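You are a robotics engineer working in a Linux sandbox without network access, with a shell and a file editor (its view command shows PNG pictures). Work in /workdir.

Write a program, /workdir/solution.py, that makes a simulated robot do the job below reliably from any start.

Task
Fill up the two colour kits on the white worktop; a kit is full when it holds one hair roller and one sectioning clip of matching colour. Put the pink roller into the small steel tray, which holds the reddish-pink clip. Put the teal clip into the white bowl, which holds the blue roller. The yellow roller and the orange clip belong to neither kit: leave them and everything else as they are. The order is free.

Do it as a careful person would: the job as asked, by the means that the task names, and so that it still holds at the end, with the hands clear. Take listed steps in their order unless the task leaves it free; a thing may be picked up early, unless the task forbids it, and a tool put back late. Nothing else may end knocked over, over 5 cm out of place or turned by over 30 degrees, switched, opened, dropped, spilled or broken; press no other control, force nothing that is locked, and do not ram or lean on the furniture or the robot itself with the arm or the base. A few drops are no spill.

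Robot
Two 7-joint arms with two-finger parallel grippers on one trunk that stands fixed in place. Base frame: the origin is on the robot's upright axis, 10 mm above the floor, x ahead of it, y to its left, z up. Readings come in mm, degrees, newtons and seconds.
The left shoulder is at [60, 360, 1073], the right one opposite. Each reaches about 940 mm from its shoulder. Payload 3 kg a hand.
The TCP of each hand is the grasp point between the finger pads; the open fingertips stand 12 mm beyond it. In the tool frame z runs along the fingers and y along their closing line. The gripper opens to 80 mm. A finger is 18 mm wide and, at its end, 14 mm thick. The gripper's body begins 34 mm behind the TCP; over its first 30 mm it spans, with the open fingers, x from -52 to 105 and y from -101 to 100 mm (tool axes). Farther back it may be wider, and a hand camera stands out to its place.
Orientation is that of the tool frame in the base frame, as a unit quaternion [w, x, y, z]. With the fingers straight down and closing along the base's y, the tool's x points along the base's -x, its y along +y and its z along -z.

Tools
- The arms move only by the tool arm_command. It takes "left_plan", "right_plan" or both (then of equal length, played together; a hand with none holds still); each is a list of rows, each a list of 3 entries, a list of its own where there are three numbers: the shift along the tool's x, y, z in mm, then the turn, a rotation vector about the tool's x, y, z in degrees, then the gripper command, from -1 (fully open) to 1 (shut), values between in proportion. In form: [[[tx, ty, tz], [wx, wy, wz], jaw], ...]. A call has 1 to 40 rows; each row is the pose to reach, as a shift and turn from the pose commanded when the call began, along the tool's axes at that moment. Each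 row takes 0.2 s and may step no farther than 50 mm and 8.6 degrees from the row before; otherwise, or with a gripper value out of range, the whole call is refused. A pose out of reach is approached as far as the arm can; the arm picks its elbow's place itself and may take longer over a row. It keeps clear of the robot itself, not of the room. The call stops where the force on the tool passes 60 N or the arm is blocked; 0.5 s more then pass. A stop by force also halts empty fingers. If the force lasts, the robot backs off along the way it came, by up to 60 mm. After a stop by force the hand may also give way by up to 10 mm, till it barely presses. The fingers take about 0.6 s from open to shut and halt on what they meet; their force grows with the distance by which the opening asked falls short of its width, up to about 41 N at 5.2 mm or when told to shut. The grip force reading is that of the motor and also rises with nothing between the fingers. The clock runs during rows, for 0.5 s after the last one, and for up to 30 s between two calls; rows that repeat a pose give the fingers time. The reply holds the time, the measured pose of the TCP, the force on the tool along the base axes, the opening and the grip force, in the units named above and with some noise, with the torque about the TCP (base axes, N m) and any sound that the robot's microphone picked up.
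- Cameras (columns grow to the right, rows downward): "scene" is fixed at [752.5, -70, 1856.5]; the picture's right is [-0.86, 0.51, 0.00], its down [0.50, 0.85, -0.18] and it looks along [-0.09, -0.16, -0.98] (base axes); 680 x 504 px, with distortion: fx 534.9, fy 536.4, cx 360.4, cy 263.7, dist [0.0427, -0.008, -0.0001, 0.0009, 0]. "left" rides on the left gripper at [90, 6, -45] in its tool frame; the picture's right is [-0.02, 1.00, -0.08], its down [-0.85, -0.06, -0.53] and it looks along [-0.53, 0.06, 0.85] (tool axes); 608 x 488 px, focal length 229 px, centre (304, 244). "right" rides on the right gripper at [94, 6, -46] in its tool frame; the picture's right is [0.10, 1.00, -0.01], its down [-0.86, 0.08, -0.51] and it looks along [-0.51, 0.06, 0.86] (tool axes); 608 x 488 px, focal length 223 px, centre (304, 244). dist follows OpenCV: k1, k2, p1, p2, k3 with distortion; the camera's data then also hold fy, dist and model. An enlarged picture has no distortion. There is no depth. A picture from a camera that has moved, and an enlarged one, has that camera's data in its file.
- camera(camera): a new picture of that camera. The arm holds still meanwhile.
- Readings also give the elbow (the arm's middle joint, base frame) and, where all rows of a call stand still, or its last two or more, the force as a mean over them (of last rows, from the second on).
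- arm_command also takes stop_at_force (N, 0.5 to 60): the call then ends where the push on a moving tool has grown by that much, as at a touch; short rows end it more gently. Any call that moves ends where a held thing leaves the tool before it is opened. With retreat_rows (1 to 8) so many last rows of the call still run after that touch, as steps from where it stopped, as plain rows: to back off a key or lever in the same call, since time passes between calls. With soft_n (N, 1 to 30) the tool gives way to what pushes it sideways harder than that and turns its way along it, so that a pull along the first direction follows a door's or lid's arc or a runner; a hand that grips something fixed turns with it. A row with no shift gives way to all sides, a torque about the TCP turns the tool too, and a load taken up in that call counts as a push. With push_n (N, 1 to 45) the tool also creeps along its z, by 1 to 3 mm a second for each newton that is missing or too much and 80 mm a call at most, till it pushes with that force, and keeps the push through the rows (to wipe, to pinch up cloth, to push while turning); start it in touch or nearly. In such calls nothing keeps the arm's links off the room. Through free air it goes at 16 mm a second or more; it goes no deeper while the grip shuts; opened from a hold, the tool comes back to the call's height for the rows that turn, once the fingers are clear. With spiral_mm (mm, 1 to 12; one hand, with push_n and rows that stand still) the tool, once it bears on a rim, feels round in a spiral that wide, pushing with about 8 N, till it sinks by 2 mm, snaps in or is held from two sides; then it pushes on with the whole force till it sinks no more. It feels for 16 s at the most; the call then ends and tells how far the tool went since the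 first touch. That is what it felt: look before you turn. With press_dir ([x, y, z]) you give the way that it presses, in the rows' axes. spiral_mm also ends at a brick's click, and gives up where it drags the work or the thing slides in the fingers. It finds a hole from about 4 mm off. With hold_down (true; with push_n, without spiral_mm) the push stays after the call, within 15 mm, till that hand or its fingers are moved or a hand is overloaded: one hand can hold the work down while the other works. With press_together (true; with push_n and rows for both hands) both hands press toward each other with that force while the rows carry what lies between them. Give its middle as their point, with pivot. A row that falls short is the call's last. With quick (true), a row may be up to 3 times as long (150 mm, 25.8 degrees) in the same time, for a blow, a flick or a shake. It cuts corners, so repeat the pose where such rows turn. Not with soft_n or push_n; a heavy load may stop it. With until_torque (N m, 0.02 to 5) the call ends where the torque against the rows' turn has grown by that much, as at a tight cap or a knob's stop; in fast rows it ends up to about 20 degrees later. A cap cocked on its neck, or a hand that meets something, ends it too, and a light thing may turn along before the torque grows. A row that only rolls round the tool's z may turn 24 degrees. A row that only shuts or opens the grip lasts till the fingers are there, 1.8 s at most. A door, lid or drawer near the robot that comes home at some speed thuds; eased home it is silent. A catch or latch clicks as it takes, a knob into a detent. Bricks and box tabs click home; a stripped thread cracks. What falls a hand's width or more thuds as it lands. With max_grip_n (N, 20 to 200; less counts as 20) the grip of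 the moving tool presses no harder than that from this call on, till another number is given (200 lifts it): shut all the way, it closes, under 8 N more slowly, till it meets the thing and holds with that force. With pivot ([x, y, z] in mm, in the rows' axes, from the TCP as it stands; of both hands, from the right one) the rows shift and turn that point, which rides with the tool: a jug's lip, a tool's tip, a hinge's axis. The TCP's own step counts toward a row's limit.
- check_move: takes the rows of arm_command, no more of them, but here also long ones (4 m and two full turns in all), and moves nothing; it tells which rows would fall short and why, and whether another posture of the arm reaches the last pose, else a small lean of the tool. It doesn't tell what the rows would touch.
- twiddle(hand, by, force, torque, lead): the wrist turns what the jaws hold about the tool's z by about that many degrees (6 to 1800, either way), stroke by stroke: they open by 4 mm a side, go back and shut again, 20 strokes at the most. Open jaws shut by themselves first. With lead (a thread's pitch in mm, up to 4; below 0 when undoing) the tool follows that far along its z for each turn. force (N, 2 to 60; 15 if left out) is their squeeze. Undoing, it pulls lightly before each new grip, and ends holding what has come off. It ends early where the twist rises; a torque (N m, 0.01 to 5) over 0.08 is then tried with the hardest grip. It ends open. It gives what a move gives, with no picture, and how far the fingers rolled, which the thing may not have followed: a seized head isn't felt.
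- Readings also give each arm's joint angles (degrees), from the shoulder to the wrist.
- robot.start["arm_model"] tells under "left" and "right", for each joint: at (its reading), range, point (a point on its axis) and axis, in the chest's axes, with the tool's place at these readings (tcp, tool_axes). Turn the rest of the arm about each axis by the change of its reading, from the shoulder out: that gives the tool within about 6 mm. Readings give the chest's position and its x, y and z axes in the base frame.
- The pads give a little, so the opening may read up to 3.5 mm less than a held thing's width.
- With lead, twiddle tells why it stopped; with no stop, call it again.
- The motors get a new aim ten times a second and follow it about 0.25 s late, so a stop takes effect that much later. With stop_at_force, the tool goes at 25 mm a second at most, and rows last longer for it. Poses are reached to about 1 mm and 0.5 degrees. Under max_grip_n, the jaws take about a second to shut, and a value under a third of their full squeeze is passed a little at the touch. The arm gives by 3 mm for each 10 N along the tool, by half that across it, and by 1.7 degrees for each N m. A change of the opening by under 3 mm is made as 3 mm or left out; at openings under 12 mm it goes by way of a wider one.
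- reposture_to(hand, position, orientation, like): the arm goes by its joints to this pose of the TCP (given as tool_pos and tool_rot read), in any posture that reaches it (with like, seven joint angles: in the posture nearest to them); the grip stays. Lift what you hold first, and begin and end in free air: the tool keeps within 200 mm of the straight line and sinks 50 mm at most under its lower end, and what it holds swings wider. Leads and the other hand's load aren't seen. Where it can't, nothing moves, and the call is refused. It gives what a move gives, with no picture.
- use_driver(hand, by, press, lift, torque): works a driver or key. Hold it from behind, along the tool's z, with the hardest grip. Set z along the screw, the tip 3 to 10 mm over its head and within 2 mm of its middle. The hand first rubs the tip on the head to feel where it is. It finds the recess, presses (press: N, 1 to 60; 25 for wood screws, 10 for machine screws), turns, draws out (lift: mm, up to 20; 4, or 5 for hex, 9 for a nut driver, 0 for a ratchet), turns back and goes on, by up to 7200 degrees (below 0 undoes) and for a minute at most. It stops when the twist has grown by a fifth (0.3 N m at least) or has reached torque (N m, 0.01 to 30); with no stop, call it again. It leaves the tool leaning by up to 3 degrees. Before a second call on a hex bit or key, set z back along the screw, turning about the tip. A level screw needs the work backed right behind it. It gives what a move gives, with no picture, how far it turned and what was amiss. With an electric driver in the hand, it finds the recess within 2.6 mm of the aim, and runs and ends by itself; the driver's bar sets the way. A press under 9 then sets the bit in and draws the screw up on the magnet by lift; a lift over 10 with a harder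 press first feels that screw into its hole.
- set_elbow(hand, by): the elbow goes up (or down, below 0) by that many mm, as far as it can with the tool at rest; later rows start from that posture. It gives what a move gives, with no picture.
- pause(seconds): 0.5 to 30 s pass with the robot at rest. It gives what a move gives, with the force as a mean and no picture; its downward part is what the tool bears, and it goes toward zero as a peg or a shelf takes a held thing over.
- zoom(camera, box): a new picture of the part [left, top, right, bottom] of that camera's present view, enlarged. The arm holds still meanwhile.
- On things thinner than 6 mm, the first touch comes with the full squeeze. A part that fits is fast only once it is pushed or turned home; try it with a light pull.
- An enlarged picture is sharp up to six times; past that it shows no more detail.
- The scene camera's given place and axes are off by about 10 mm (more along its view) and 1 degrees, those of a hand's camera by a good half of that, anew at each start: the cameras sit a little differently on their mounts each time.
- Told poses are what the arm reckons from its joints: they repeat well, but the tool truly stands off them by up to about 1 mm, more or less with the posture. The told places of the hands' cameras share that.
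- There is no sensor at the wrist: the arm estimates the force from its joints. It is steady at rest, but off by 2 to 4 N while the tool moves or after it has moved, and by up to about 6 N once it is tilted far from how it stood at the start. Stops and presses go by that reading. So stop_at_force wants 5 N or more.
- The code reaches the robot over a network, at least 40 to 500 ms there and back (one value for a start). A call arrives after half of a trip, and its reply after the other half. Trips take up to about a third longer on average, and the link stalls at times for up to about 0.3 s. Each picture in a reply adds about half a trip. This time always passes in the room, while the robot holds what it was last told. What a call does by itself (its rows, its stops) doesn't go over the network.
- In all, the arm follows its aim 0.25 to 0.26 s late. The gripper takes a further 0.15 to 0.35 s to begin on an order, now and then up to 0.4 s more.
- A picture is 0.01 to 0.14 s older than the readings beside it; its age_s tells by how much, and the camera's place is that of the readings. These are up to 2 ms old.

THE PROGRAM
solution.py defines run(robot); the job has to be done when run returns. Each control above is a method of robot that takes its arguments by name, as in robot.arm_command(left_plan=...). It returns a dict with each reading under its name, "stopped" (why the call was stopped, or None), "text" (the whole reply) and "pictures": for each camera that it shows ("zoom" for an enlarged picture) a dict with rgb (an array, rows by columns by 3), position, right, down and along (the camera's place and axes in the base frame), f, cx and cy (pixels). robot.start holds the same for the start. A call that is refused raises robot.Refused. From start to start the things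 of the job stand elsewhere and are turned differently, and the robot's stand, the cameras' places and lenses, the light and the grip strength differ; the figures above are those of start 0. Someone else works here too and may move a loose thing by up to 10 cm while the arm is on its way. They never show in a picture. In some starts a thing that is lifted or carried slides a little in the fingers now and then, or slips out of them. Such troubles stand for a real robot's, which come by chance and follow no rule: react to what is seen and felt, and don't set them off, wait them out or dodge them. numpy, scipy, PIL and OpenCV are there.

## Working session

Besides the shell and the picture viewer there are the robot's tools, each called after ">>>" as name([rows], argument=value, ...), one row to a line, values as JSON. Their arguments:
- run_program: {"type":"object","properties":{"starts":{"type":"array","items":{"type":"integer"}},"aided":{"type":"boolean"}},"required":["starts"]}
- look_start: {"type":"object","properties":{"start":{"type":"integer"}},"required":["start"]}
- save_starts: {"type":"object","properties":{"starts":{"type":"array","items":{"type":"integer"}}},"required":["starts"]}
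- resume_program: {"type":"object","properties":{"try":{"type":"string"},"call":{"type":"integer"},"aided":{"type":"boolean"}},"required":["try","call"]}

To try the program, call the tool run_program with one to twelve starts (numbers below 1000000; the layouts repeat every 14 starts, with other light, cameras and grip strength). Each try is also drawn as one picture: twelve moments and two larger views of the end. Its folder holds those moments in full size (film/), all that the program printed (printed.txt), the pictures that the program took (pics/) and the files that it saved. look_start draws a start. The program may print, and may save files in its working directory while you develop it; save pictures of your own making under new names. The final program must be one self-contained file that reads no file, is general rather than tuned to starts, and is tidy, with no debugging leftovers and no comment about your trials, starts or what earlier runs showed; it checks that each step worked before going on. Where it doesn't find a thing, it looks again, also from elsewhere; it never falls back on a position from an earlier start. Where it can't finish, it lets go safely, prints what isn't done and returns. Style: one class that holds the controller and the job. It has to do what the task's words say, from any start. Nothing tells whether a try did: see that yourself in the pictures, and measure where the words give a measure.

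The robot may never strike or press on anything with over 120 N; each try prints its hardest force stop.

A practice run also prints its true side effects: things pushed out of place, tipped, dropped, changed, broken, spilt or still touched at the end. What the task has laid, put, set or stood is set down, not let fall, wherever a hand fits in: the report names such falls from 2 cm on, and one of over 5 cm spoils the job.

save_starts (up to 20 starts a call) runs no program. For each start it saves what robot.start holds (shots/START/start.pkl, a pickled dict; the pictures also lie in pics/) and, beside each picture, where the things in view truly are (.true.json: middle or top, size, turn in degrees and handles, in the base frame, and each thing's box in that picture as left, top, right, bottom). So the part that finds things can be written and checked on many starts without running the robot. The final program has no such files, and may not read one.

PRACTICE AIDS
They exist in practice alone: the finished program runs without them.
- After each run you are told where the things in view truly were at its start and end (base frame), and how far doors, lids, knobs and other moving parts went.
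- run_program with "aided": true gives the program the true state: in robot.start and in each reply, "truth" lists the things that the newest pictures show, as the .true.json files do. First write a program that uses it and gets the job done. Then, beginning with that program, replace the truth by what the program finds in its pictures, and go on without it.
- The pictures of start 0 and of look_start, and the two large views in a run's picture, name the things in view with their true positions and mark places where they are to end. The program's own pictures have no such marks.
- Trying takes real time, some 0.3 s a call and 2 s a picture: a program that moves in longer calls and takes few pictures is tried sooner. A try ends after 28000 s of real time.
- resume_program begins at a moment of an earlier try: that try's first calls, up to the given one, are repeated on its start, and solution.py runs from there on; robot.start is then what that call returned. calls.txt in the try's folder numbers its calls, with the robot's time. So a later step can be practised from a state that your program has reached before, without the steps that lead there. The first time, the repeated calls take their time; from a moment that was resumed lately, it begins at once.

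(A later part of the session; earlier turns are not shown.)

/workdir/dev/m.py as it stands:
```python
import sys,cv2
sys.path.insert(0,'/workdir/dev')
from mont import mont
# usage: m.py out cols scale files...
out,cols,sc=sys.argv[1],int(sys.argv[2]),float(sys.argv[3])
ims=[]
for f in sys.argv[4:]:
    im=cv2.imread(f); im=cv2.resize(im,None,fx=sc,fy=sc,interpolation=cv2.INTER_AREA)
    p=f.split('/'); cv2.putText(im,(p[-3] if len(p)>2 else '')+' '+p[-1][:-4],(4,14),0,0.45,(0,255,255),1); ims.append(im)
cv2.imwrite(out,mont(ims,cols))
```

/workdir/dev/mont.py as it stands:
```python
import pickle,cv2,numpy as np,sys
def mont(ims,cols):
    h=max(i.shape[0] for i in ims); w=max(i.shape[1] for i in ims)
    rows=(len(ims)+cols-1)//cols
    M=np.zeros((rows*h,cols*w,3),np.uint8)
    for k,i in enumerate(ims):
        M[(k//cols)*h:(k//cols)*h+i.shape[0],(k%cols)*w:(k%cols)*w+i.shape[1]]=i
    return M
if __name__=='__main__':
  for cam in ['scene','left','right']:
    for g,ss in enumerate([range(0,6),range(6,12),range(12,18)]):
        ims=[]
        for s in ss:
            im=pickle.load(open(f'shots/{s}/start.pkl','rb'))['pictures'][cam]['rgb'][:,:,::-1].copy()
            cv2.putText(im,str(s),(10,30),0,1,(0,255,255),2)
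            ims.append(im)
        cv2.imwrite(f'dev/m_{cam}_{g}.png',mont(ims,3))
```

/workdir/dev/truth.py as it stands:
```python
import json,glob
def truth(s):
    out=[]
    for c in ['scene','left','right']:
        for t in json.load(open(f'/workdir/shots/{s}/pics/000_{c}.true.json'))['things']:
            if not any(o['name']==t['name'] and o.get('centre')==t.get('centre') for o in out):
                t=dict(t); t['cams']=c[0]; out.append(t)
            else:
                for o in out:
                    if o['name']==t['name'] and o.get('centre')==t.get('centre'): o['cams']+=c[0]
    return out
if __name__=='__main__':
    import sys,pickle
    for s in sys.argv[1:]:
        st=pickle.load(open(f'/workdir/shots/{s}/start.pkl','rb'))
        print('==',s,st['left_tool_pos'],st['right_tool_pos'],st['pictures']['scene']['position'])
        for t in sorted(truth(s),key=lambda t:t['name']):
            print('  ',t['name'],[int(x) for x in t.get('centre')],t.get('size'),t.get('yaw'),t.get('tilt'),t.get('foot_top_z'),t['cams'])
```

>>> run_program(starts=[2,3,9,11,12,13], aided=true)

```text
start 2: the program ran to its end; ended at 50 s after 41 calls; force stops 0; side effects: none; picture: runs/004_start2/film.png
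truly, at the start (base frame, mm): small hair roller middle [585.0, 11.0, 940.0], turned 114.0 degrees; pin tray middle [734.0, -42.0, 918.0], turned 169.0 degrees; sectioning clip middle [599.0, -105.0, 915.0], turned 68.0 degrees; tint bowl middle [739.0, 108.0, 939.0], turned -163.0 degrees; tint bowl middle [621.0, 225.0, 939.0], turned -173.0 degrees; sectioning clip middle [611.0, -186.0, 915.0], turned -173.0 degrees; orange clip jaw middle [609.0, -175.0, 915.0], turned to -0.0 degrees (shut 0.0, open 32.0); lid middle [796.0, 314.0, 1061.0], turned -133.0 degrees; teal clip jaw middle [610.0, -108.0, 915.0], turned to -0.0 degrees (shut 0.0, open 32.0); medium hair roller middle [739.0, 108.0, 930.0], turned -163.0 degrees; tint brush middle [564.0, 371.0, 911.0], turned -146.0 degrees
truly, at the end (base frame, mm): small hair roller middle [585.0, 11.0, 940.0], turned 114.0 degrees; pin tray middle [734.0, -42.0, 918.0], turned 169.0 degrees; sectioning clip middle [599.0, -105.0, 915.0], turned 68.0 degrees; tint bowl middle [739.0, 108.0, 939.0], turned -163.0 degrees; kitchen scale tare button middle [599.0, 515.0, 928.0], slid to -0.0 (shut 0.0, open 2.0); tint brush middle [564.0, 371.0, 911.0], turned -146.0 degrees; kitchen scale middle [678.0, 579.0, 917.0], turned -83.0 degrees; tint bowl middle [621.0, 225.0, 939.0], turned -173.0 degrees; lid middle [796.0, 314.0, 1061.0], turned -133.0 degrees
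truly, parts that move: orange clip jaw turns from 0 (shut) to 32 (open) degrees: -0 at the start, -0 to -0 on the way, -0 at the end; teal clip jaw turns from 0 (shut) to 32 (open) degrees: -0 at the start, -0 to -0 on the way, -0 at the end; kitchen scale tare button slides from 0 (shut) to 2 (open) mm: -0 at the start, -0 to -0 on the way, -0 at the end; pink clip jaw turns from 0 (shut) to 32 (open) degrees: -0 at the start, -0 to -0 on the way, -0 at the end
left [-0.4  0.7 -0.3] [0. 0. 0.] [3.8, -38.5, -16.1, 134.0, -10.0, 83.5, -7.8] [-0.6, -0.8, 2.5] None
right [-0.4 -0.6  0.1] [ 0.1  0.  -0.1] [-0.6, -37.7, -12.9, 134.0, -7.8, 83.1, -9.9] [1.7, 0.3, 0.3] None
right [-0.1  0.6 -1.3] [ 0.   0.  -0.1] [16.4, 11.3, 15.0, 89.9, -2.9, 79.1, 31.7] [0.3, 1.5, -0.4] None
right [-1.   0.1 -0.7] [-0.3  0.2  0.3] [28.2, 47.4, 12.6, 35.9, -2.2, 107.3, 66.8] [0.9, 0.6, 0.3] None
right [-0.2 -0.2  0.7] [-0.1 -0.2  0. ] [19.5, 28.3, 23.0, 67.5, -25.0, 85.1, -48.2] [0.9, 0.1, 0.3] None
right [ 0.4  0.1 -0.3] [0.  0.  0.1] [5.8, -1.1, 25.1, 121.1, -24.7, 36.2, -92.0] [1.6, -0.7, 0.6] None
right [ 0.1  0.1 -0.3] [ 0.2 -0.1  0.1] [11.1, 16.0, 29.3, 96.5, -36.6, 48.4, -127.5] [0.0, -1.7, 0.8] None
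right [-1.8  0.9  1.8] [ 0.   0.  -0.2] [-29.6, -37.5, 8.7, 134.1, 5.4, 83.1, -23.2] [1.9, 0.9, 0.2] None
left [0.  0.4 0. ] [0.1 0.1 0. ] [15.6, 0.7, 2.1, 103.1, -0.1, 76.3, 17.6] [-0.1, -0.6, 0.9] None
left [-0.6 -0.6  0.1] [ 0.  -0.1  0.1] [20.9, 23.4, 3.6, 74.4, 3.4, 93.1, 54.3] [0.3, 0.2, 1.6] None
left [0.6 0.8 0.2] [-0.1 -0.2  0.1] [13.3, 11.7, 12.8, 90.8, -16.6, 73.3, -60.0] [0.9, 0.7, 1.9] None
left [-0.3  0.   0.8] [-0.   0.4 -0.2] [9.5, -11.1, 7.8, 133.5, -14.1, 29.8, -112.1] [1.3, 0.8, 1.0] None
left [-0.2 -0.8 -0.8] [ 0.1 -0.3 -0.1] [14.6, 1.4, 11.3, 115.2, -23.9, 36.1, -143.4] [1.6, 0.7, 0.9] None
left [-0.9 -0.1  0.5] [-0.3  0.2  0.3] [-21.9, -36.6, 2.9, 134.0, 1.9, 82.9, -19.5] [1.9, 0.8, 1.7] None
2.22 times; it has an f, cx and cy of its own
taken

start 3: the program ran to its end; ended at 47 s after 41 calls; force stops 0; side effects: none; picture: runs/004_start3/film.png
truly, at the start (base frame, mm): small hair roller middle [735.0, -223.0, 923.0], turned -166.0 degrees; pin tray middle [749.0, -78.0, 920.0], turned 180.0 degrees; sectioning clip middle [585.0, -23.0, 916.0], turned -20.0 degrees; tint bowl middle [746.0, 116.0, 940.0], turned -159.0 degrees; lid middle [740.0, 324.0, 1062.0], turned -65.0 degrees; tint bowl middle [636.0, 243.0, 940.0], turned -176.0 degrees; developer bottle middle [740.0, 324.0, 989.0], turned -65.0 degrees; medium hair roller middle [746.0, 116.0, 931.0], turned -159.0 degrees; sectioning clip middle [605.0, -166.0, 916.0], turned -176.0 degrees; orange clip jaw middle [603.0, -155.0, 916.0], turned to -0.0 degrees (shut 0.0, open 32.0); measuring jug middle [900.0, 248.0, 982.0], turned 43.0 degrees; hair grip middle [743.0, -104.0, 914.0], turned 180.0 degrees; sectioning clip middle [768.0, -87.0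, 930.0], turned 180.0 degrees; pink clip jaw middle [767.0, -76.0, 930.0], turned to -0.0 degrees (shut 0.0, open 32.0); hair grip middle [755.0, -91.0, 914.0], turned 175.0 degrees; teal clip jaw middle [582.0, -34.0, 916.0], turned to -0.0 degrees (shut 0.0, open 32.0)
truly, at the end (base frame, mm): small hair roller middle [735.0, -223.0, 923.0], turned -166.0 degrees; pin tray middle [749.0, -78.0, 920.0], turned 180.0 degrees; sectioning clip middle [585.0, -23.0, 916.0], turned -20.0 degrees; tint bowl middle [746.0, 116.0, 940.0], turned -159.0 degrees; lid middle [740.0, 324.0, 1062.0], turned -65.0 degrees; tint brush middle [638.0, 427.0, 912.0], turned -173.0 degrees; kitchen scale tare button middle [702.0, 533.0, 929.0], slid to -0.0 (shut 0.0, open 2.0); tint bowl middle [636.0, 243.0, 940.0], turned -176.0 degrees; developer bottle middle [740.0, 324.0, 989.0], turned -65.0 degrees
truly, parts that move: orange clip jaw turns from 0 (shut) to 32 (open) degrees: -0 at the start, -0 to -0 on the way, -0 at the end; pink clip jaw turns from 0 (shut) to 32 (open) degrees: -0 at the start, -0 to -0 on the way, -0 at the end; teal clip jaw turns from 0 (shut) to 32 (open) degrees: -0 at the start, -0 to -0 on the way, -0 at the end; kitchen scale tare button slides from 0 (shut) to 2 (open) mm: -0 at the start, -0 to -0 on the way, -0 at the end
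left [-0.6  0.3  0. ] [0. 0. 0.] [-2.6, -37.5, -11.4, 134.1, -7.0, 83.0, -10.8] [1.5, -0.2, 1.5] None
right [-0.1 -0.6 -0.4] [ 0.1 -0.1  0. ] [-4.9, -37.3, -9.8, 134.2, -5.9, 82.7, -11.9] [-1.0, -1.1, -0.6] None
right [-0.1  0.5 -0.9] [0. 0. 0.] [13.1, 12.4, 19.6, 88.8, -4.2, 79.6, 33.1] [0.3, -2.4, -0.8] None
right [-1.  -1.5 -0.7] [0.2 0.2 0. ] [29.1, 53.6, 15.1, 25.0, -4.7, 111.8, 67.9] [-0.7, -1.6, -0.2] None
right [0.5 1.  1.3] [-0.1 -0.2 -0.1] [23.0, 29.6, 19.6, 64.9, -23.9, 86.0, -48.4] [-0.8, -0.5, -2.2] None
right [0.1 0.  0.2] [-0.1  0.3  0.1] [9.8, -0.3, 21.9, 119.9, -25.4, 37.2, -91.1] [0.4, 0.2, 0.4] None
right [ 0.1  0.3 -0.3] [-0.1 -0.2 -0. ] [14.8, 16.7, 26.2, 95.1, -36.4, 49.0, -127.3] [0.4, -0.5, -3.5] None
right [0.1 0.  0.5] [ 0.  -0.1 -0.1] [-25.4, -36.9, 5.5, 134.1, 3.4, 82.5, -21.3] [0.6, -0.2, -0.8] None
left [ 0.1 -0.4 -0.1] [0.1 0.1 0. ] [9.0, 0.3, 8.0, 103.5, -0.1, 76.2, 17.0] [-0.2, 0.1, 1.1] None
left [-0.5  0.1  0.1] [ 0.2 -0.1  0.2] [15.7, 22.8, 9.5, 75.7, 1.2, 92.6, 54.9] [0.7, 0.0, 0.2] None
left [0.6 0.2 0.4] [-0.2 -0.1 -0.2] [7.6, 11.5, 18.3, 91.5, -17.4, 73.3, -60.2] [0.0, -1.1, -0.7] None
left [ 0.3 -0.2 -0.2] [0.  0.1 0.1] [4.1, -11.6, 12.4, 134.2, -12.4, 28.9, -113.8] [0.2, -0.8, -0.3] None
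left [-0.5 -0.3  0.4] [ 0.2 -0.2 -0.2] [9.4, 0.7, 15.7, 116.0, -23.0, 35.9, -144.7] [-0.1, 0.0, -0.1] None
left [-0.8 -0.4 -0.7] [-0.3 -0.2  0.2] [-28.9, -37.3, 8.0, 134.4, 5.2, 82.6, -23.0] [-0.1, -0.3, -0.2] None
2.22 times; it has an f, cx and cy of its own
taken

start 9: the program ran to its end; ended at 61 s after 41 calls; force stops 0; side effects: none; picture: runs/004_start9/film.png
truly, at the start (base frame, mm): small hair roller middle [625.0, -152.0, 941.0], turned -60.0 degrees; pin tray middle [799.0, -109.0, 919.0], turned 167.0 degrees; sectioning clip middle [627.0, 15.0, 916.0], turned 137.0 degrees; tint bowl middle [752.0, 68.0, 940.0], turned -176.0 degrees; sectioning clip middle [649.0, -217.0, 916.0], turned -174.0 degrees; orange clip jaw middle [647.0, -206.0, 916.0], turned to -0.0 degrees (shut 0.0, open 32.0); tint bowl middle [664.0, 193.0, 940.0], turned -174.0 degrees; lid middle [819.0, 278.0, 1062.0], turned -45.0 degrees; tint brush middle [619.0, 318.0, 912.0], turned 174.0 degrees; teal clip jaw middle [634.0, 24.0, 916.0], turned to -0.0 degrees (shut 0.0, open 32.0); developer bottle middle [819.0, 278.0, 988.0], turned -45.0 degrees; medium hair roller middle [752.0, 68.0, 931.0], turned -176.0 degrees; hair grip middle [787.0, -134.0, 914.0], turned 167.0 degrees
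truly, at the end (base frame, mm): small hair roller middle [625.0, -152.0, 941.0], turned -60.0 degrees; pin tray middle [799.0, -109.0, 919.0], turned 167.0 degrees; sectioning clip middle [627.0, 15.0, 916.0], turned 137.0 degrees; tint bowl middle [752.0, 68.0, 940.0], turned -176.0 degrees; kitchen scale tare button middle [663.0, 522.0, 928.0], slid to -0.0 (shut 0.0, open 2.0); tint brush middle [619.0, 318.0, 912.0], turned 174.0 degrees
truly, parts that move: orange clip jaw turns from 0 (shut) to 32 (open) degrees: -0 at the start, -0 to -0 on the way, -0 at the end; teal clip jaw turns from 0 (shut) to 32 (open) degrees: -0 at the start, -0 to -0 on the way, -0 at the end; kitchen scale tare button slides from 0 (shut) to 2 (open) mm: -0 at the start, -0 to -0 on the way, -0 at the end; pink clip jaw turns from 0 (shut) to 32 (open) degrees: -0 at the start, -0 to -0 on the way, -0 at the end
left [0.3 0.4 0. ] [-0.1 -0.1  0. ] [-1.6, -37.6, -12.1, 134.0, -7.4, 83.0, -10.4] [-0.8, -1.2, 0.2] None
right [-0.2 -0.4  0.3] [0. 0. 0.] [-4.4, -37.3, -10.1, 134.1, -6.1, 82.8, -11.7] [1.2, -0.1, -1.5] None
right [-0.1  0.6 -0.8] [-0.1  0.1  0.1] [11.1, 7.7, 16.6, 94.6, -2.3, 78.1, 27.9] [0.1, -0.2, -2.1] None
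right [0.6 0.1 0.1] [-0.2 -0.2  0.1] [21.8, 36.5, 15.1, 54.9, -2.4, 99.3, 64.6] [1.0, 0.1, -1.9] None
right [-0.1 -0.5  0.2] [0.3 0.3 0. ] [12.3, 23.2, 26.3, 75.9, -24.0, 81.6, -50.1] [-0.4, 0.9, -0.7] None
right [-0.8 -0.6  0.2] [ 0.  -0.2 -0.1] [0.8, -5.2, 26.0, 126.0, -20.6, 33.2, -98.0] [0.9, 0.9, 0.3] None
right [ 0.8  0.6 -0.3] [ 0.4  0.1 -0. ] [6.0, 11.6, 30.2, 102.5, -33.6, 44.8, -131.0] [0.9, 0.6, -1.0] None
right [-0.9  0.6  2.9] [-0.5 -0.1  0. ] [-35.0, -38.0, 12.8, 133.8, 7.5, 83.3, -25.8] [0.3, 0.0, -0.6] None
left [-0.1 -0.1 -0.1] [0. 0. 0.] [11.5, 3.1, 10.2, 100.1, -0.6, 76.9, 21.8] [0.7, 0.3, 0.2] None
left [ 0.  -0.6 -0.4] [-0.  -0.   0.1] [19.1, 28.0, 10.7, 68.0, 0.8, 94.9, 59.1] [1.8, 0.0, 0.4] None
left [0.4 0.9 0.8] [ 0.   0.2 -0.1] [10.3, 16.2, 21.0, 85.0, -19.8, 77.0, -55.8] [-1.0, -0.9, 1.3] None
left [-0.5 -0.4 -0.4] [-0.  -0.2  0.2] [3.9, -9.1, 17.4, 131.0, -16.1, 30.4, -106.0] [0.4, 0.1, 0.7] None
left [0.  0.  0.3] [ 0.   0.  -0.1] [8.7, 5.0, 21.2, 110.3, -27.0, 39.6, -138.6] [-1.3, 1.0, -1.7] None
left [ 0.2  0.2 -0.3] [0.  0.1 0.1] [-29.4, -37.0, 8.6, 134.0, 5.1, 82.7, -23.1] [1.8, 0.6, -0.3] None
2.22 times; it has an f, cx and cy of its own
taken

start 11: the program ran to its end; ended at 44 s after 41 calls; force stops 0; side effects: none; picture: runs/004_start11/film.png
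truly, at the start (base frame, mm): small hair roller middle [663.0, -401.0, 935.0], turned -86.0 degrees; pin tray middle [701.0, -269.0, 913.0], turned -179.0 degrees; sectioning clip middle [640.0, -192.0, 910.0], turned 168.0 degrees; tint bowl middle [747.0, -106.0, 933.0], turned -175.0 degrees; lid middle [807.0, 40.0, 1056.0], turned -49.0 degrees; tint bowl middle [663.0, 53.0, 933.0], turned 174.0 degrees; sectioning clip middle [564.0, -346.0, 910.0], turned 174.0 degrees; orange clip jaw middle [564.0, -334.0, 910.0], turned to -0.0 degrees (shut 0.0, open 32.0); developer bottle middle [807.0, 40.0, 982.0], turned -49.0 degrees; tint brush middle [610.0, 204.0, 906.0], turned -168.0 degrees; medium hair roller middle [747.0, -106.0, 925.0], turned -175.0 degrees; hair grip middle [695.0, -296.0, 908.0], turned -179.0 degrees; sectioning clip middle [721.0, -278.0, 924.0], turned -178.0 degrees; hair grip middle [695.0, -270.0, 908.0], turned -174.0 degrees; hair grip middle [707.0, -283.0, 908.0], turned 176.0 degrees; pink clip jaw middle [719.0, -267.0, 923.0], turned to -0.0 degrees (shut 0.0, open 32.0)
truly, at the end (base frame, mm): small hair roller middle [663.0, -401.0, 935.0], turned -86.0 degrees; pin tray middle [701.0, -269.0, 913.0], turned -179.0 degrees; sectioning clip middle [640.0, -192.0, 910.0], turned 168.0 degrees; tint bowl middle [747.0, -106.0, 933.0], turned -175.0 degrees; sectioning clip middle [564.0, -346.0, 910.0], turned 174.0 degrees; orange clip jaw middle [564.0, -334.0, 910.0], turned to -0.0 degrees (shut 0.0, open 32.0); hair grip middle [695.0, -296.0, 908.0], turned -179.0 degrees
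truly, parts that move: orange clip jaw turns from 0 (shut) to 32 (open) degrees: -0 at the start, -0 to -0 on the way, -0 at the end; pink clip jaw turns from 0 (shut) to 32 (open) degrees: -0 at the start, -0 to -0 on the way, -0 at the end; teal clip jaw turns from 0 (shut) to 32 (open) degrees: -0 at the start, -0 to -0 on the way, -0 at the end
left [-0.4 -0.3 -0.3] [0. 0. 0.] [3.6, -38.5, -15.9, 134.0, -9.8, 83.5, -7.7] [-0.3, -0.9, 0.5] None
right [-0.5  0.  -0.2] [-0.2  0.   0. ] [-14.1, -36.8, -2.8, 134.3, -1.9, 82.4, -16.1] [1.2, -0.2, 1.0] None
right [ 0.7 -0.1  1.2] [ 0.1 -0.2 -0.1] [-5.2, -2.8, 14.6, 107.0, 0.8, 75.5, 9.3] [0.8, 1.0, 1.9] None
right [-0.4  0.1 -0.7] [0.3 0.2 0. ] [2.7, 18.1, 17.6, 83.4, -1.0, 90.6, 50.0] [-0.8, 1.8, 0.6] None
right [ 0.7 -0.6  0.8] [-0.2  0.2  0.1] [-4.5, 6.8, 23.8, 97.9, -16.5, 70.4, -66.3] [0.2, 0.3, -1.7] None
right [-0.9  0.5  0.4] [ 0.1 -0.3  0.1] [-6.5, -15.0, 15.7, 138.1, -1.8, 26.5, -129.0] [1.2, 0.4, -0.7] None
right [ 0.8 -0.1 -1.4] [-0.2  0.2 -0.2] [-1.1, -3.8, 19.2, 121.8, -16.3, 32.4, -155.0] [-0.6, -0.8, 0.7] None
right [-0.5  0.2 -0.3] [ 0.2 -0.1  0.1] [-38.5, -38.3, 15.1, 134.1, 9.6, 83.4, -27.8] [0.6, 1.9, 0.0] None
left [0.5 0.2 0.2] [0. 0. 0.] [24.9, 20.3, 13.4, 77.1, -4.7, 83.1, 38.2] [1.2, -1.1, 0.5] None
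left [-14.3  35.4   9.9] [ -1.7  -4.4 -10.1] [33.4, 49.6, 11.1, 30.7, -3.6, 106.0, 59.9] [1.6, -0.1, 0.9] None
left [-0.5  0.3 -0.2] [ 0.2  0.2 -0.2] [36.0, 48.1, 13.3, 32.7, -24.4, 99.3, -49.4] [1.1, -0.4, 1.1] None
left [ 0.1  0.1 -0.8] [-0.1  0.1  0.2] [18.9, 7.0, 19.5, 110.7, -30.7, 42.3, -82.8] [0.8, 0.0, 1.5] None
left [-0.7 -0.7  0.6] [-0.3 -0.3 -0.2] [24.1, 25.6, 24.0, 81.9, -39.3, 55.5, -123.9] [0.0, -0.6, 0.9] None
left [-0.5 -0.3  2.6] [0.  0.2 0.1] [-20.1, -36.6, 1.7, 133.7, 0.9, 83.0, -18.8] [1.8, -0.6, 0.5] None
2.22 times; it has an f, cx and cy of its own
taken

start 12: the program ran to its end; ended at 45 s after 41 calls; force stops 0; side effects: none; picture: runs/004_start12/film.png
truly, at the start (base frame, mm): small hair roller middle [571.0, -51.0, 946.0], turned 161.0 degrees; pin tray middle [846.0, -68.0, 924.0], turned 177.0 degrees; sectioning clip middle [614.0, 295.0, 921.0], turned -7.0 degrees; tint bowl middle [841.0, 92.0, 945.0], turned 171.0 degrees; lid middle [896.0, 314.0, 1067.0], turned -146.0 degrees; tint bowl middle [745.0, 247.0, 945.0], turned -177.0 degrees; teal clip jaw middle [614.0, 284.0, 921.0], turned to -0.0 degrees (shut 0.0, open 32.0); sectioning clip middle [706.0, -162.0, 921.0], turned -177.0 degrees; orange clip jaw middle [704.0, -151.0, 921.0], turned to -0.0 degrees (shut 0.0, open 32.0); developer bottle middle [896.0, 314.0, 993.0], turned -146.0 degrees; tint brush middle [747.0, 379.0, 917.0], turned -164.0 degrees; kitchen scale tare button middle [744.0, 493.0, 934.0], slid to -0.0 (shut 0.0, open 2.0); medium hair roller middle [841.0, 92.0, 936.0], turned 171.0 degrees; hair grip middle [838.0, -93.0, 919.0], turned 177.0 degrees; sectioning clip middle [865.0, -78.0, 935.0], turned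 176.0 degrees; hair grip middle [840.0, -68.0, 919.0], turned -178.0 degrees
truly, at the end (base frame, mm): small hair roller middle [571.0, -51.0, 946.0], turned 161.0 degrees; pin tray middle [846.0, -68.0, 924.0], turned 177.0 degrees; sectioning clip middle [614.0, 295.0, 921.0], turned -7.0 degrees; tint bowl middle [841.0, 92.0, 945.0], turned 171.0 degrees; teal clip jaw middle [614.0, 284.0, 921.0], turned to -0.0 degrees (shut 0.0, open 32.0); kitchen scale tare button middle [744.0, 493.0, 934.0], slid to -0.0 (shut 0.0, open 2.0)
truly, parts that move: teal clip jaw turns from 0 (shut) to 32 (open) degrees: -0 at the start, -0 to -0 on the way, -0 at the end; orange clip jaw turns from 0 (shut) to 32 (open) degrees: -0 at the start, -0 to -0 on the way, -0 at the end; kitchen scale tare button slides from 0 (shut) to 2 (open) mm: -0 at the start, -0 to -0 on the way, -0 at the end; pink clip jaw turns from 0 (shut) to 32 (open) degrees: -0 at the start, -0 to -0 on the way, -0 at the end
left [ 0.1  0.4 -0.5] [0.  0.  0.1] [-4.3, -37.3, -10.2, 134.1, -6.2, 82.7, -11.6] [0.8, -1.4, 0.2] None
right [-0.1 -0.3 -0.5] [ 0.1 -0.1  0. ] [-2.6, -37.5, -11.4, 134.2, -6.9, 82.8, -10.9] [-1.6, 1.4, 1.0] None
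right [ 0.3  0.4 -0.6] [0. 0. 0.] [13.8, 9.8, 16.1, 91.9, -2.7, 78.7, 30.2] [-1.5, 0.0, 0.9] None
right [-0.5 -0.1 -0.6] [-0.3  0.2 -0.1] [25.2, 41.9, 14.0, 45.8, -2.4, 103.2, 66.3] [-0.8, 0.5, 0.8] None
right [ 0.3 -0.6  0. ] [ 0.2 -0.1  0. ] [16.1, 26.2, 24.9, 71.3, -24.9, 83.4, -48.7] [-0.7, 0.5, 0.3] None
right [-0.4 -0.6  0.2] [ 0.1 -0.  -0.1] [3.0, -2.9, 26.2, 123.1, -22.9, 35.1, -94.4] [-0.6, 0.6, 2.9] None
right [ 0.4  0.4 -0.2] [-0.2  0.  -0.1] [8.7, 14.4, 30.3, 98.7, -36.0, 47.5, -128.6] [-0.1, 0.6, 1.5] None
right [ 0.4  0.1 -1.3] [0.1 0.2 0.1] [-33.5, -37.3, 11.6, 134.0, 7.1, 83.0, -25.2] [-2.2, 0.5, 0.4] None
left [-1.3  0.   0.2] [0.  0.  0.1] [8.0, 1.4, 11.4, 102.2, -0.3, 76.5, 19.5] [-1.1, -0.1, 0.7] None
left [-0.1 -1.   0.2] [-0.  -0.1 -0.3] [15.8, 25.5, 12.4, 72.0, 0.1, 93.6, 57.3] [-0.3, 0.0, 0.7] None
left [-0.1  0.4 -0.1] [0.1 0.2 0. ] [7.1, 14.0, 21.9, 88.3, -19.4, 75.5, -57.4] [-2.0, -1.0, -0.8] None
left [-0.9  0.3 -0.4] [-0.2 -0.2 -0.1] [2.1, -10.7, 16.7, 133.1, -13.0, 29.0, -110.9] [-0.8, -1.3, 2.5] None
left [ 1.3 -0.7 -0.3] [ 0.1  0.3 -0.2] [7.0, 3.1, 20.6, 112.8, -24.7, 38.0, -141.9] [0.0, -0.1, 1.7] None
left [-2.2 -0.6 -0.7] [-0.2 -0.3  0.2] [-31.2, -37.9, 9.7, 134.6, 6.3, 82.7, -24.1] [-0.1, -0.3, 0.2] None
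2.22 times; it has an f, cx and cy of its own
taken

start 13: the program ran to its end; ended at 46 s after 41 calls; force stops 0; side effects: none; picture: runs/004_start13/film.png
truly, at the start (base frame, mm): small hair roller middle [682.0, -296.0, 920.0], turned 68.0 degrees; pin tray middle [779.0, -128.0, 915.0], turned 166.0 degrees; sectioning clip middle [649.0, -72.0, 911.0], turned 175.0 degrees; tint bowl middle [807.0, 8.0, 935.0], turned 162.0 degrees; sectioning clip middle [642.0, -237.0, 911.0], turned 179.0 degrees; orange clip jaw middle [641.0, -225.0, 911.0], turned to -0.0 degrees (shut 0.0, open 32.0); teal clip jaw middle [649.0, -60.0, 911.0], turned to -0.0 degrees (shut 0.0, open 32.0); hair grip middle [766.0, -152.0, 910.0], turned 166.0 degrees; hair grip middle [781.0, -142.0, 910.0], turned 161.0 degrees; hair grip middle [772.0, -127.0, 910.0], turned 171.0 degrees; sectioning clip middle [795.0, -142.0, 925.0], turned 166.0 degrees; pink clip jaw middle [797.0, -130.0, 925.0], turned to -0.0 degrees (shut 0.0, open 32.0); hair grip middle [786.0, -116.0, 910.0], turned 165.0 degrees; hair grip middle [779.0, -102.0, 910.0], turned 161.0 degrees
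truly, at the end (base frame, mm): small hair roller middle [682.0, -296.0, 920.0], turned 68.0 degrees; pin tray middle [779.0, -128.0, 915.0], turned 166.0 degrees; sectioning clip middle [649.0, -72.0, 911.0], turned 175.0 degrees; tint bowl middle [807.0, 8.0, 935.0], turned 162.0 degrees; sectioning clip middle [642.0, -237.0, 911.0], turned 179.0 degrees; kitchen scale middle [743.0, 506.0, 914.0], turned -110.0 degrees; orange clip jaw middle [641.0, -225.0, 911.0], turned to -0.0 degrees (shut 0.0, open 32.0)
truly, parts that move: orange clip jaw turns from 0 (shut) to 32 (open) degrees: -0 at the start, -0 to -0 on the way, -0 at the end; teal clip jaw turns from 0 (shut) to 32 (open) degrees: -0 at the start, -0 to -0 on the way, -0 at the end; pink clip jaw turns from 0 (shut) to 32 (open) degrees: -0 at the start, -0 to -0 on the way, -0 at the end; kitchen scale tare button slides from 0 (shut) to 2 (open) mm: -0 at the start, -0 to -0 on the way, -0 at the end
left [-0.6  0.1  0.2] [ 0.1  0.  -0.2] [17.6, -41.8, -25.5, 133.5, -16.8, 85.6, -0.8] [0.5, 0.7, -0.9] None
right [-0.5  0.3 -0.2] [ 0.  -0.1  0. ] [-5.5, -37.3, -9.2, 134.2, -5.6, 82.7, -12.2] [-1.1, 2.6, 1.8] None
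right [ 0.3  0.2 -0.9] [0. 0. 0.] [7.5, 2.9, 13.9, 100.5, -0.7, 76.7, 21.5] [-1.2, 1.5, 0.0] None
right [ 0.3 -1.3  0.4] [ 0.  -0.   0.1] [16.2, 27.8, 14.2, 68.6, -0.8, 94.8, 59.4] [0.2, 0.8, -0.1] None
right [-0.6  0.1 -0.3] [ 0.2  0.1 -0.2] [7.2, 16.1, 24.4, 85.8, -20.6, 76.9, -55.0] [-1.1, 0.8, 1.5] None
right [0.3 0.4 0.2] [ 0.  -0.2 -0.1] [0.4, -9.4, 20.5, 131.2, -14.8, 30.1, -107.5] [0.5, 1.6, 0.9] None
right [-0.1  0.7 -0.1] [-0.2  0.   0.3] [5.4, 4.8, 24.3, 110.8, -27.3, 39.4, -138.8] [-0.4, 1.0, 0.5] None
right [-0.3 -1.   0.4] [ 0.1 -0.1  0. ] [-34.2, -37.6, 11.9, 134.0, 7.4, 83.0, -25.7] [-0.4, 1.9, 0.6] None
left [-1.1 -1.6  0.5] [ 0.2 -0.3 -0.3] [31.8, 7.5, -5.2, 94.4, 0.4, 78.0, 26.3] [0.0, 1.4, 0.9] None
left [ 0.1  1.  -0.5] [-0.3  0.2  0.1] [35.5, 36.6, -8.7, 54.0, 11.4, 100.2, 59.1] [-0.1, -0.8, 1.5] None
left [0.4 0.4 0.6] [0.1 0.2 0.1] [30.5, 22.0, 3.0, 75.3, -15.2, 80.3, -54.4] [-2.5, 1.9, -1.8] None
left [-0.6  0.  -0.2] [ 0.1 -0.3 -0.1] [24.2, -4.3, 3.4, 125.3, -24.2, 34.0, -95.2] [0.6, -0.5, -1.2] None
left [ 0.9 -1.3 -0.4] [-0.1  0.3  0.1] [27.2, 10.7, 7.7, 102.1, -27.8, 43.6, -134.2] [-0.1, 0.8, -2.2] None
left [-0.5  1.5  0.2] [-0.1  0.   0.1] [-10.8, -36.8, -5.5, 134.1, -3.2, 82.6, -14.7] [-0.3, -1.0, -1.2] None
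2.22 times; it has an f, cx and cy of its own
taken
```

```bash
cd /workdir; P=runs/004_start12/pics; R=$(ls $P/*_right.png | tail -5); L=$(ls $P/*_left.png | tail -5); python3 dev/m.py dev/a.png 5 0.65 $R $L
```

```text
(no output)
```

View /workdir/dev/a.png

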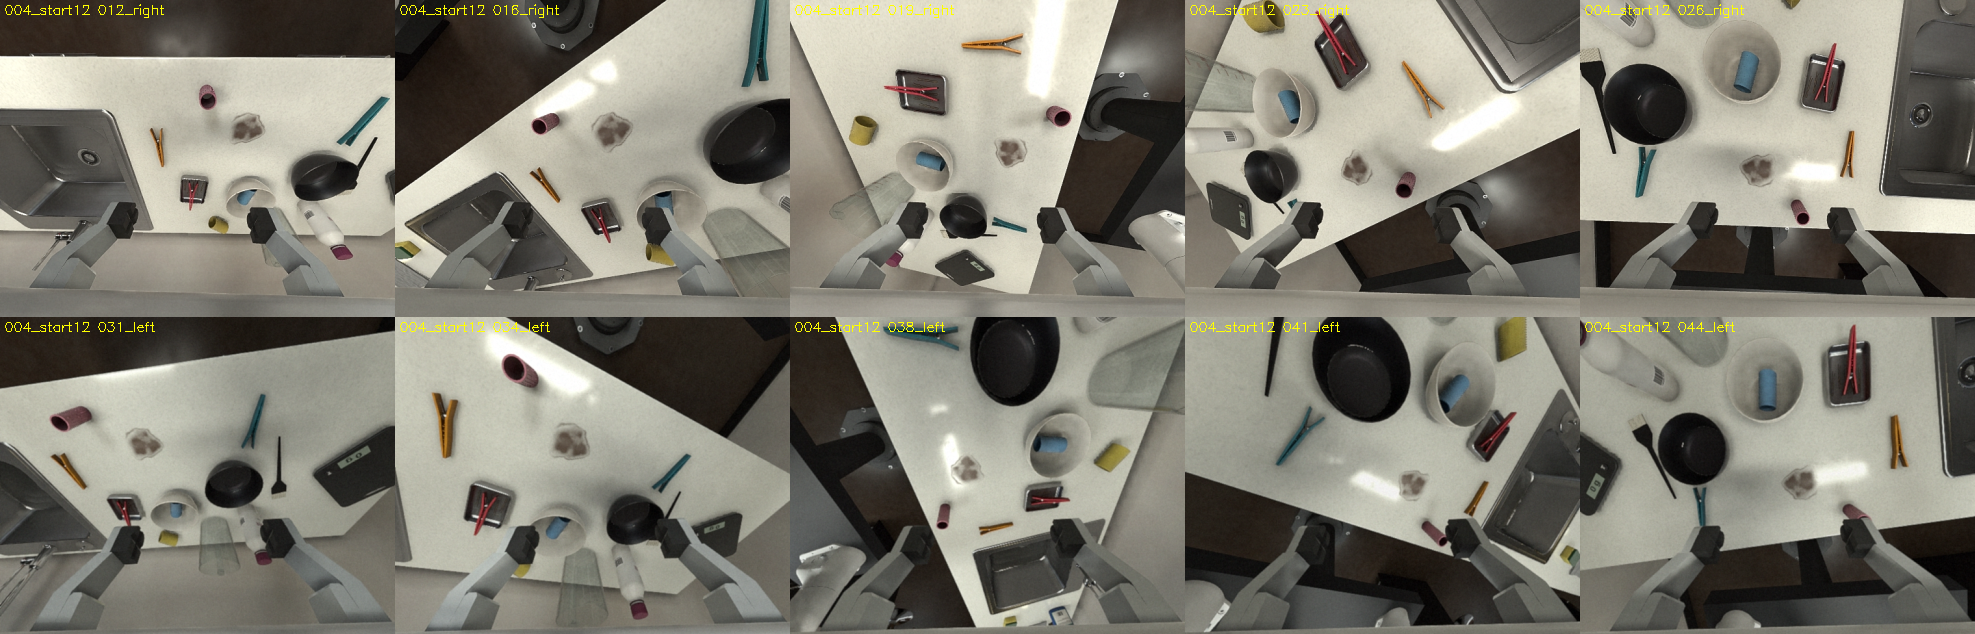

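```bash
cd /workdir; cat > dev/lib0.py <<'E'
import numpy as np,cv2,pickle,sys
sys.path.insert(0,'/workdir/dev')
from mont import mont
from truth import truth
class V:
    def __init__(s,tag,cam,r):
        p=list(r['pictures'].values())[0]; s.tag=tag; s.cam=cam; s.rgb=p['rgb']; s.c=np.array(p['position'],float)
        s.A=np.array([p['right'],p['down'],p['along']]).T; s.f=np.array([p['f'],p.get('fy',p['f'])]); s.o=np.array([p['cx'],p['cy']]); s.dist=p.get('dist'); s.r=r
    def project(s,X):
        d=(np.asarray(X,float)-s.c)@s.A; n=d[...,:2]/np.maximum(d[...,2:],1e-3)
        if s.dist is not None:
            k1,k2,p1,p2,k3=s.dist; x,y=n[...,0],n[...,1]; r=x*x+y*y; g=1+r*(k1+r*(k2+r*k3))
            n=np.stack([x*g+2*p1*x*y+p2*(r+2*x*x),y*g+p1*(r+2*y*y)+2*p2*x*y],-1)
        return n*s.f+s.o
def load(d): return [V(*e) for e in pickle.load(open(d+'/log.pkl','rb'))]
def ortho(v,xs,ys,z,im=None):
    X=np.stack(np.broadcast_arrays(xs[:,None],ys[None],z),-1); u=v.project(X).astype(np.float32)
    return cv2.remap(v.rgb if im is None else im,u[...,0],u[...,1],cv2.INTER_LINEAR)
def tablez(s): return [t for t in truth(s) if t['name']=='pin tray'][0]['foot_top_z'][0]
E
cat > dev/t1.py <<'E'
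from lib0 import *
ims=[]
for s in (2,12):
    vs=load(f'/workdir/runs/004_start{s}'); z=tablez(s)
    print([k for k in vs[8].r], vs[8].r['text'])
    for i in (1,8,9,10,16,18,20,26):
        v=vs[i]
        o=ortho(v,np.arange(560,800,.8),np.arange(-130,110,.8),z,cv2.GaussianBlur(v.rgb,(0,0),.6))
        g=np.log(o.mean(2)+5).astype(np.float32); d=cv2.GaussianBlur(g,(0,0),1.2)-cv2.GaussianBlur(g,(0,0),4)
        d=d/np.sqrt(cv2.GaussianBlur(d*d,(0,0),6)+.002**2)
        o=np.dstack([np.clip(128+d*50,0,255).astype(np.uint8)]*3).copy()
        cv2.putText(o,v.cam+' '+v.tag,(4,14),0,.5,(0,255,255),1); ims.append(o)
cv2.imwrite('/workdir/dev/a.png',mont(ims,6))
E
cd dev; python3 t1.py
```

```text
['stopped', 'text', '2.22 times; it has an f, cx and cy of its own', 'truth', 'pictures'] 2.22 times; it has an f, cx and cy of its own
['stopped', 'text', '2.21 times; it has an f, cx and cy of its own', 'truth', 'pictures'] 2.21 times; it has an f, cx and cy of its own
```

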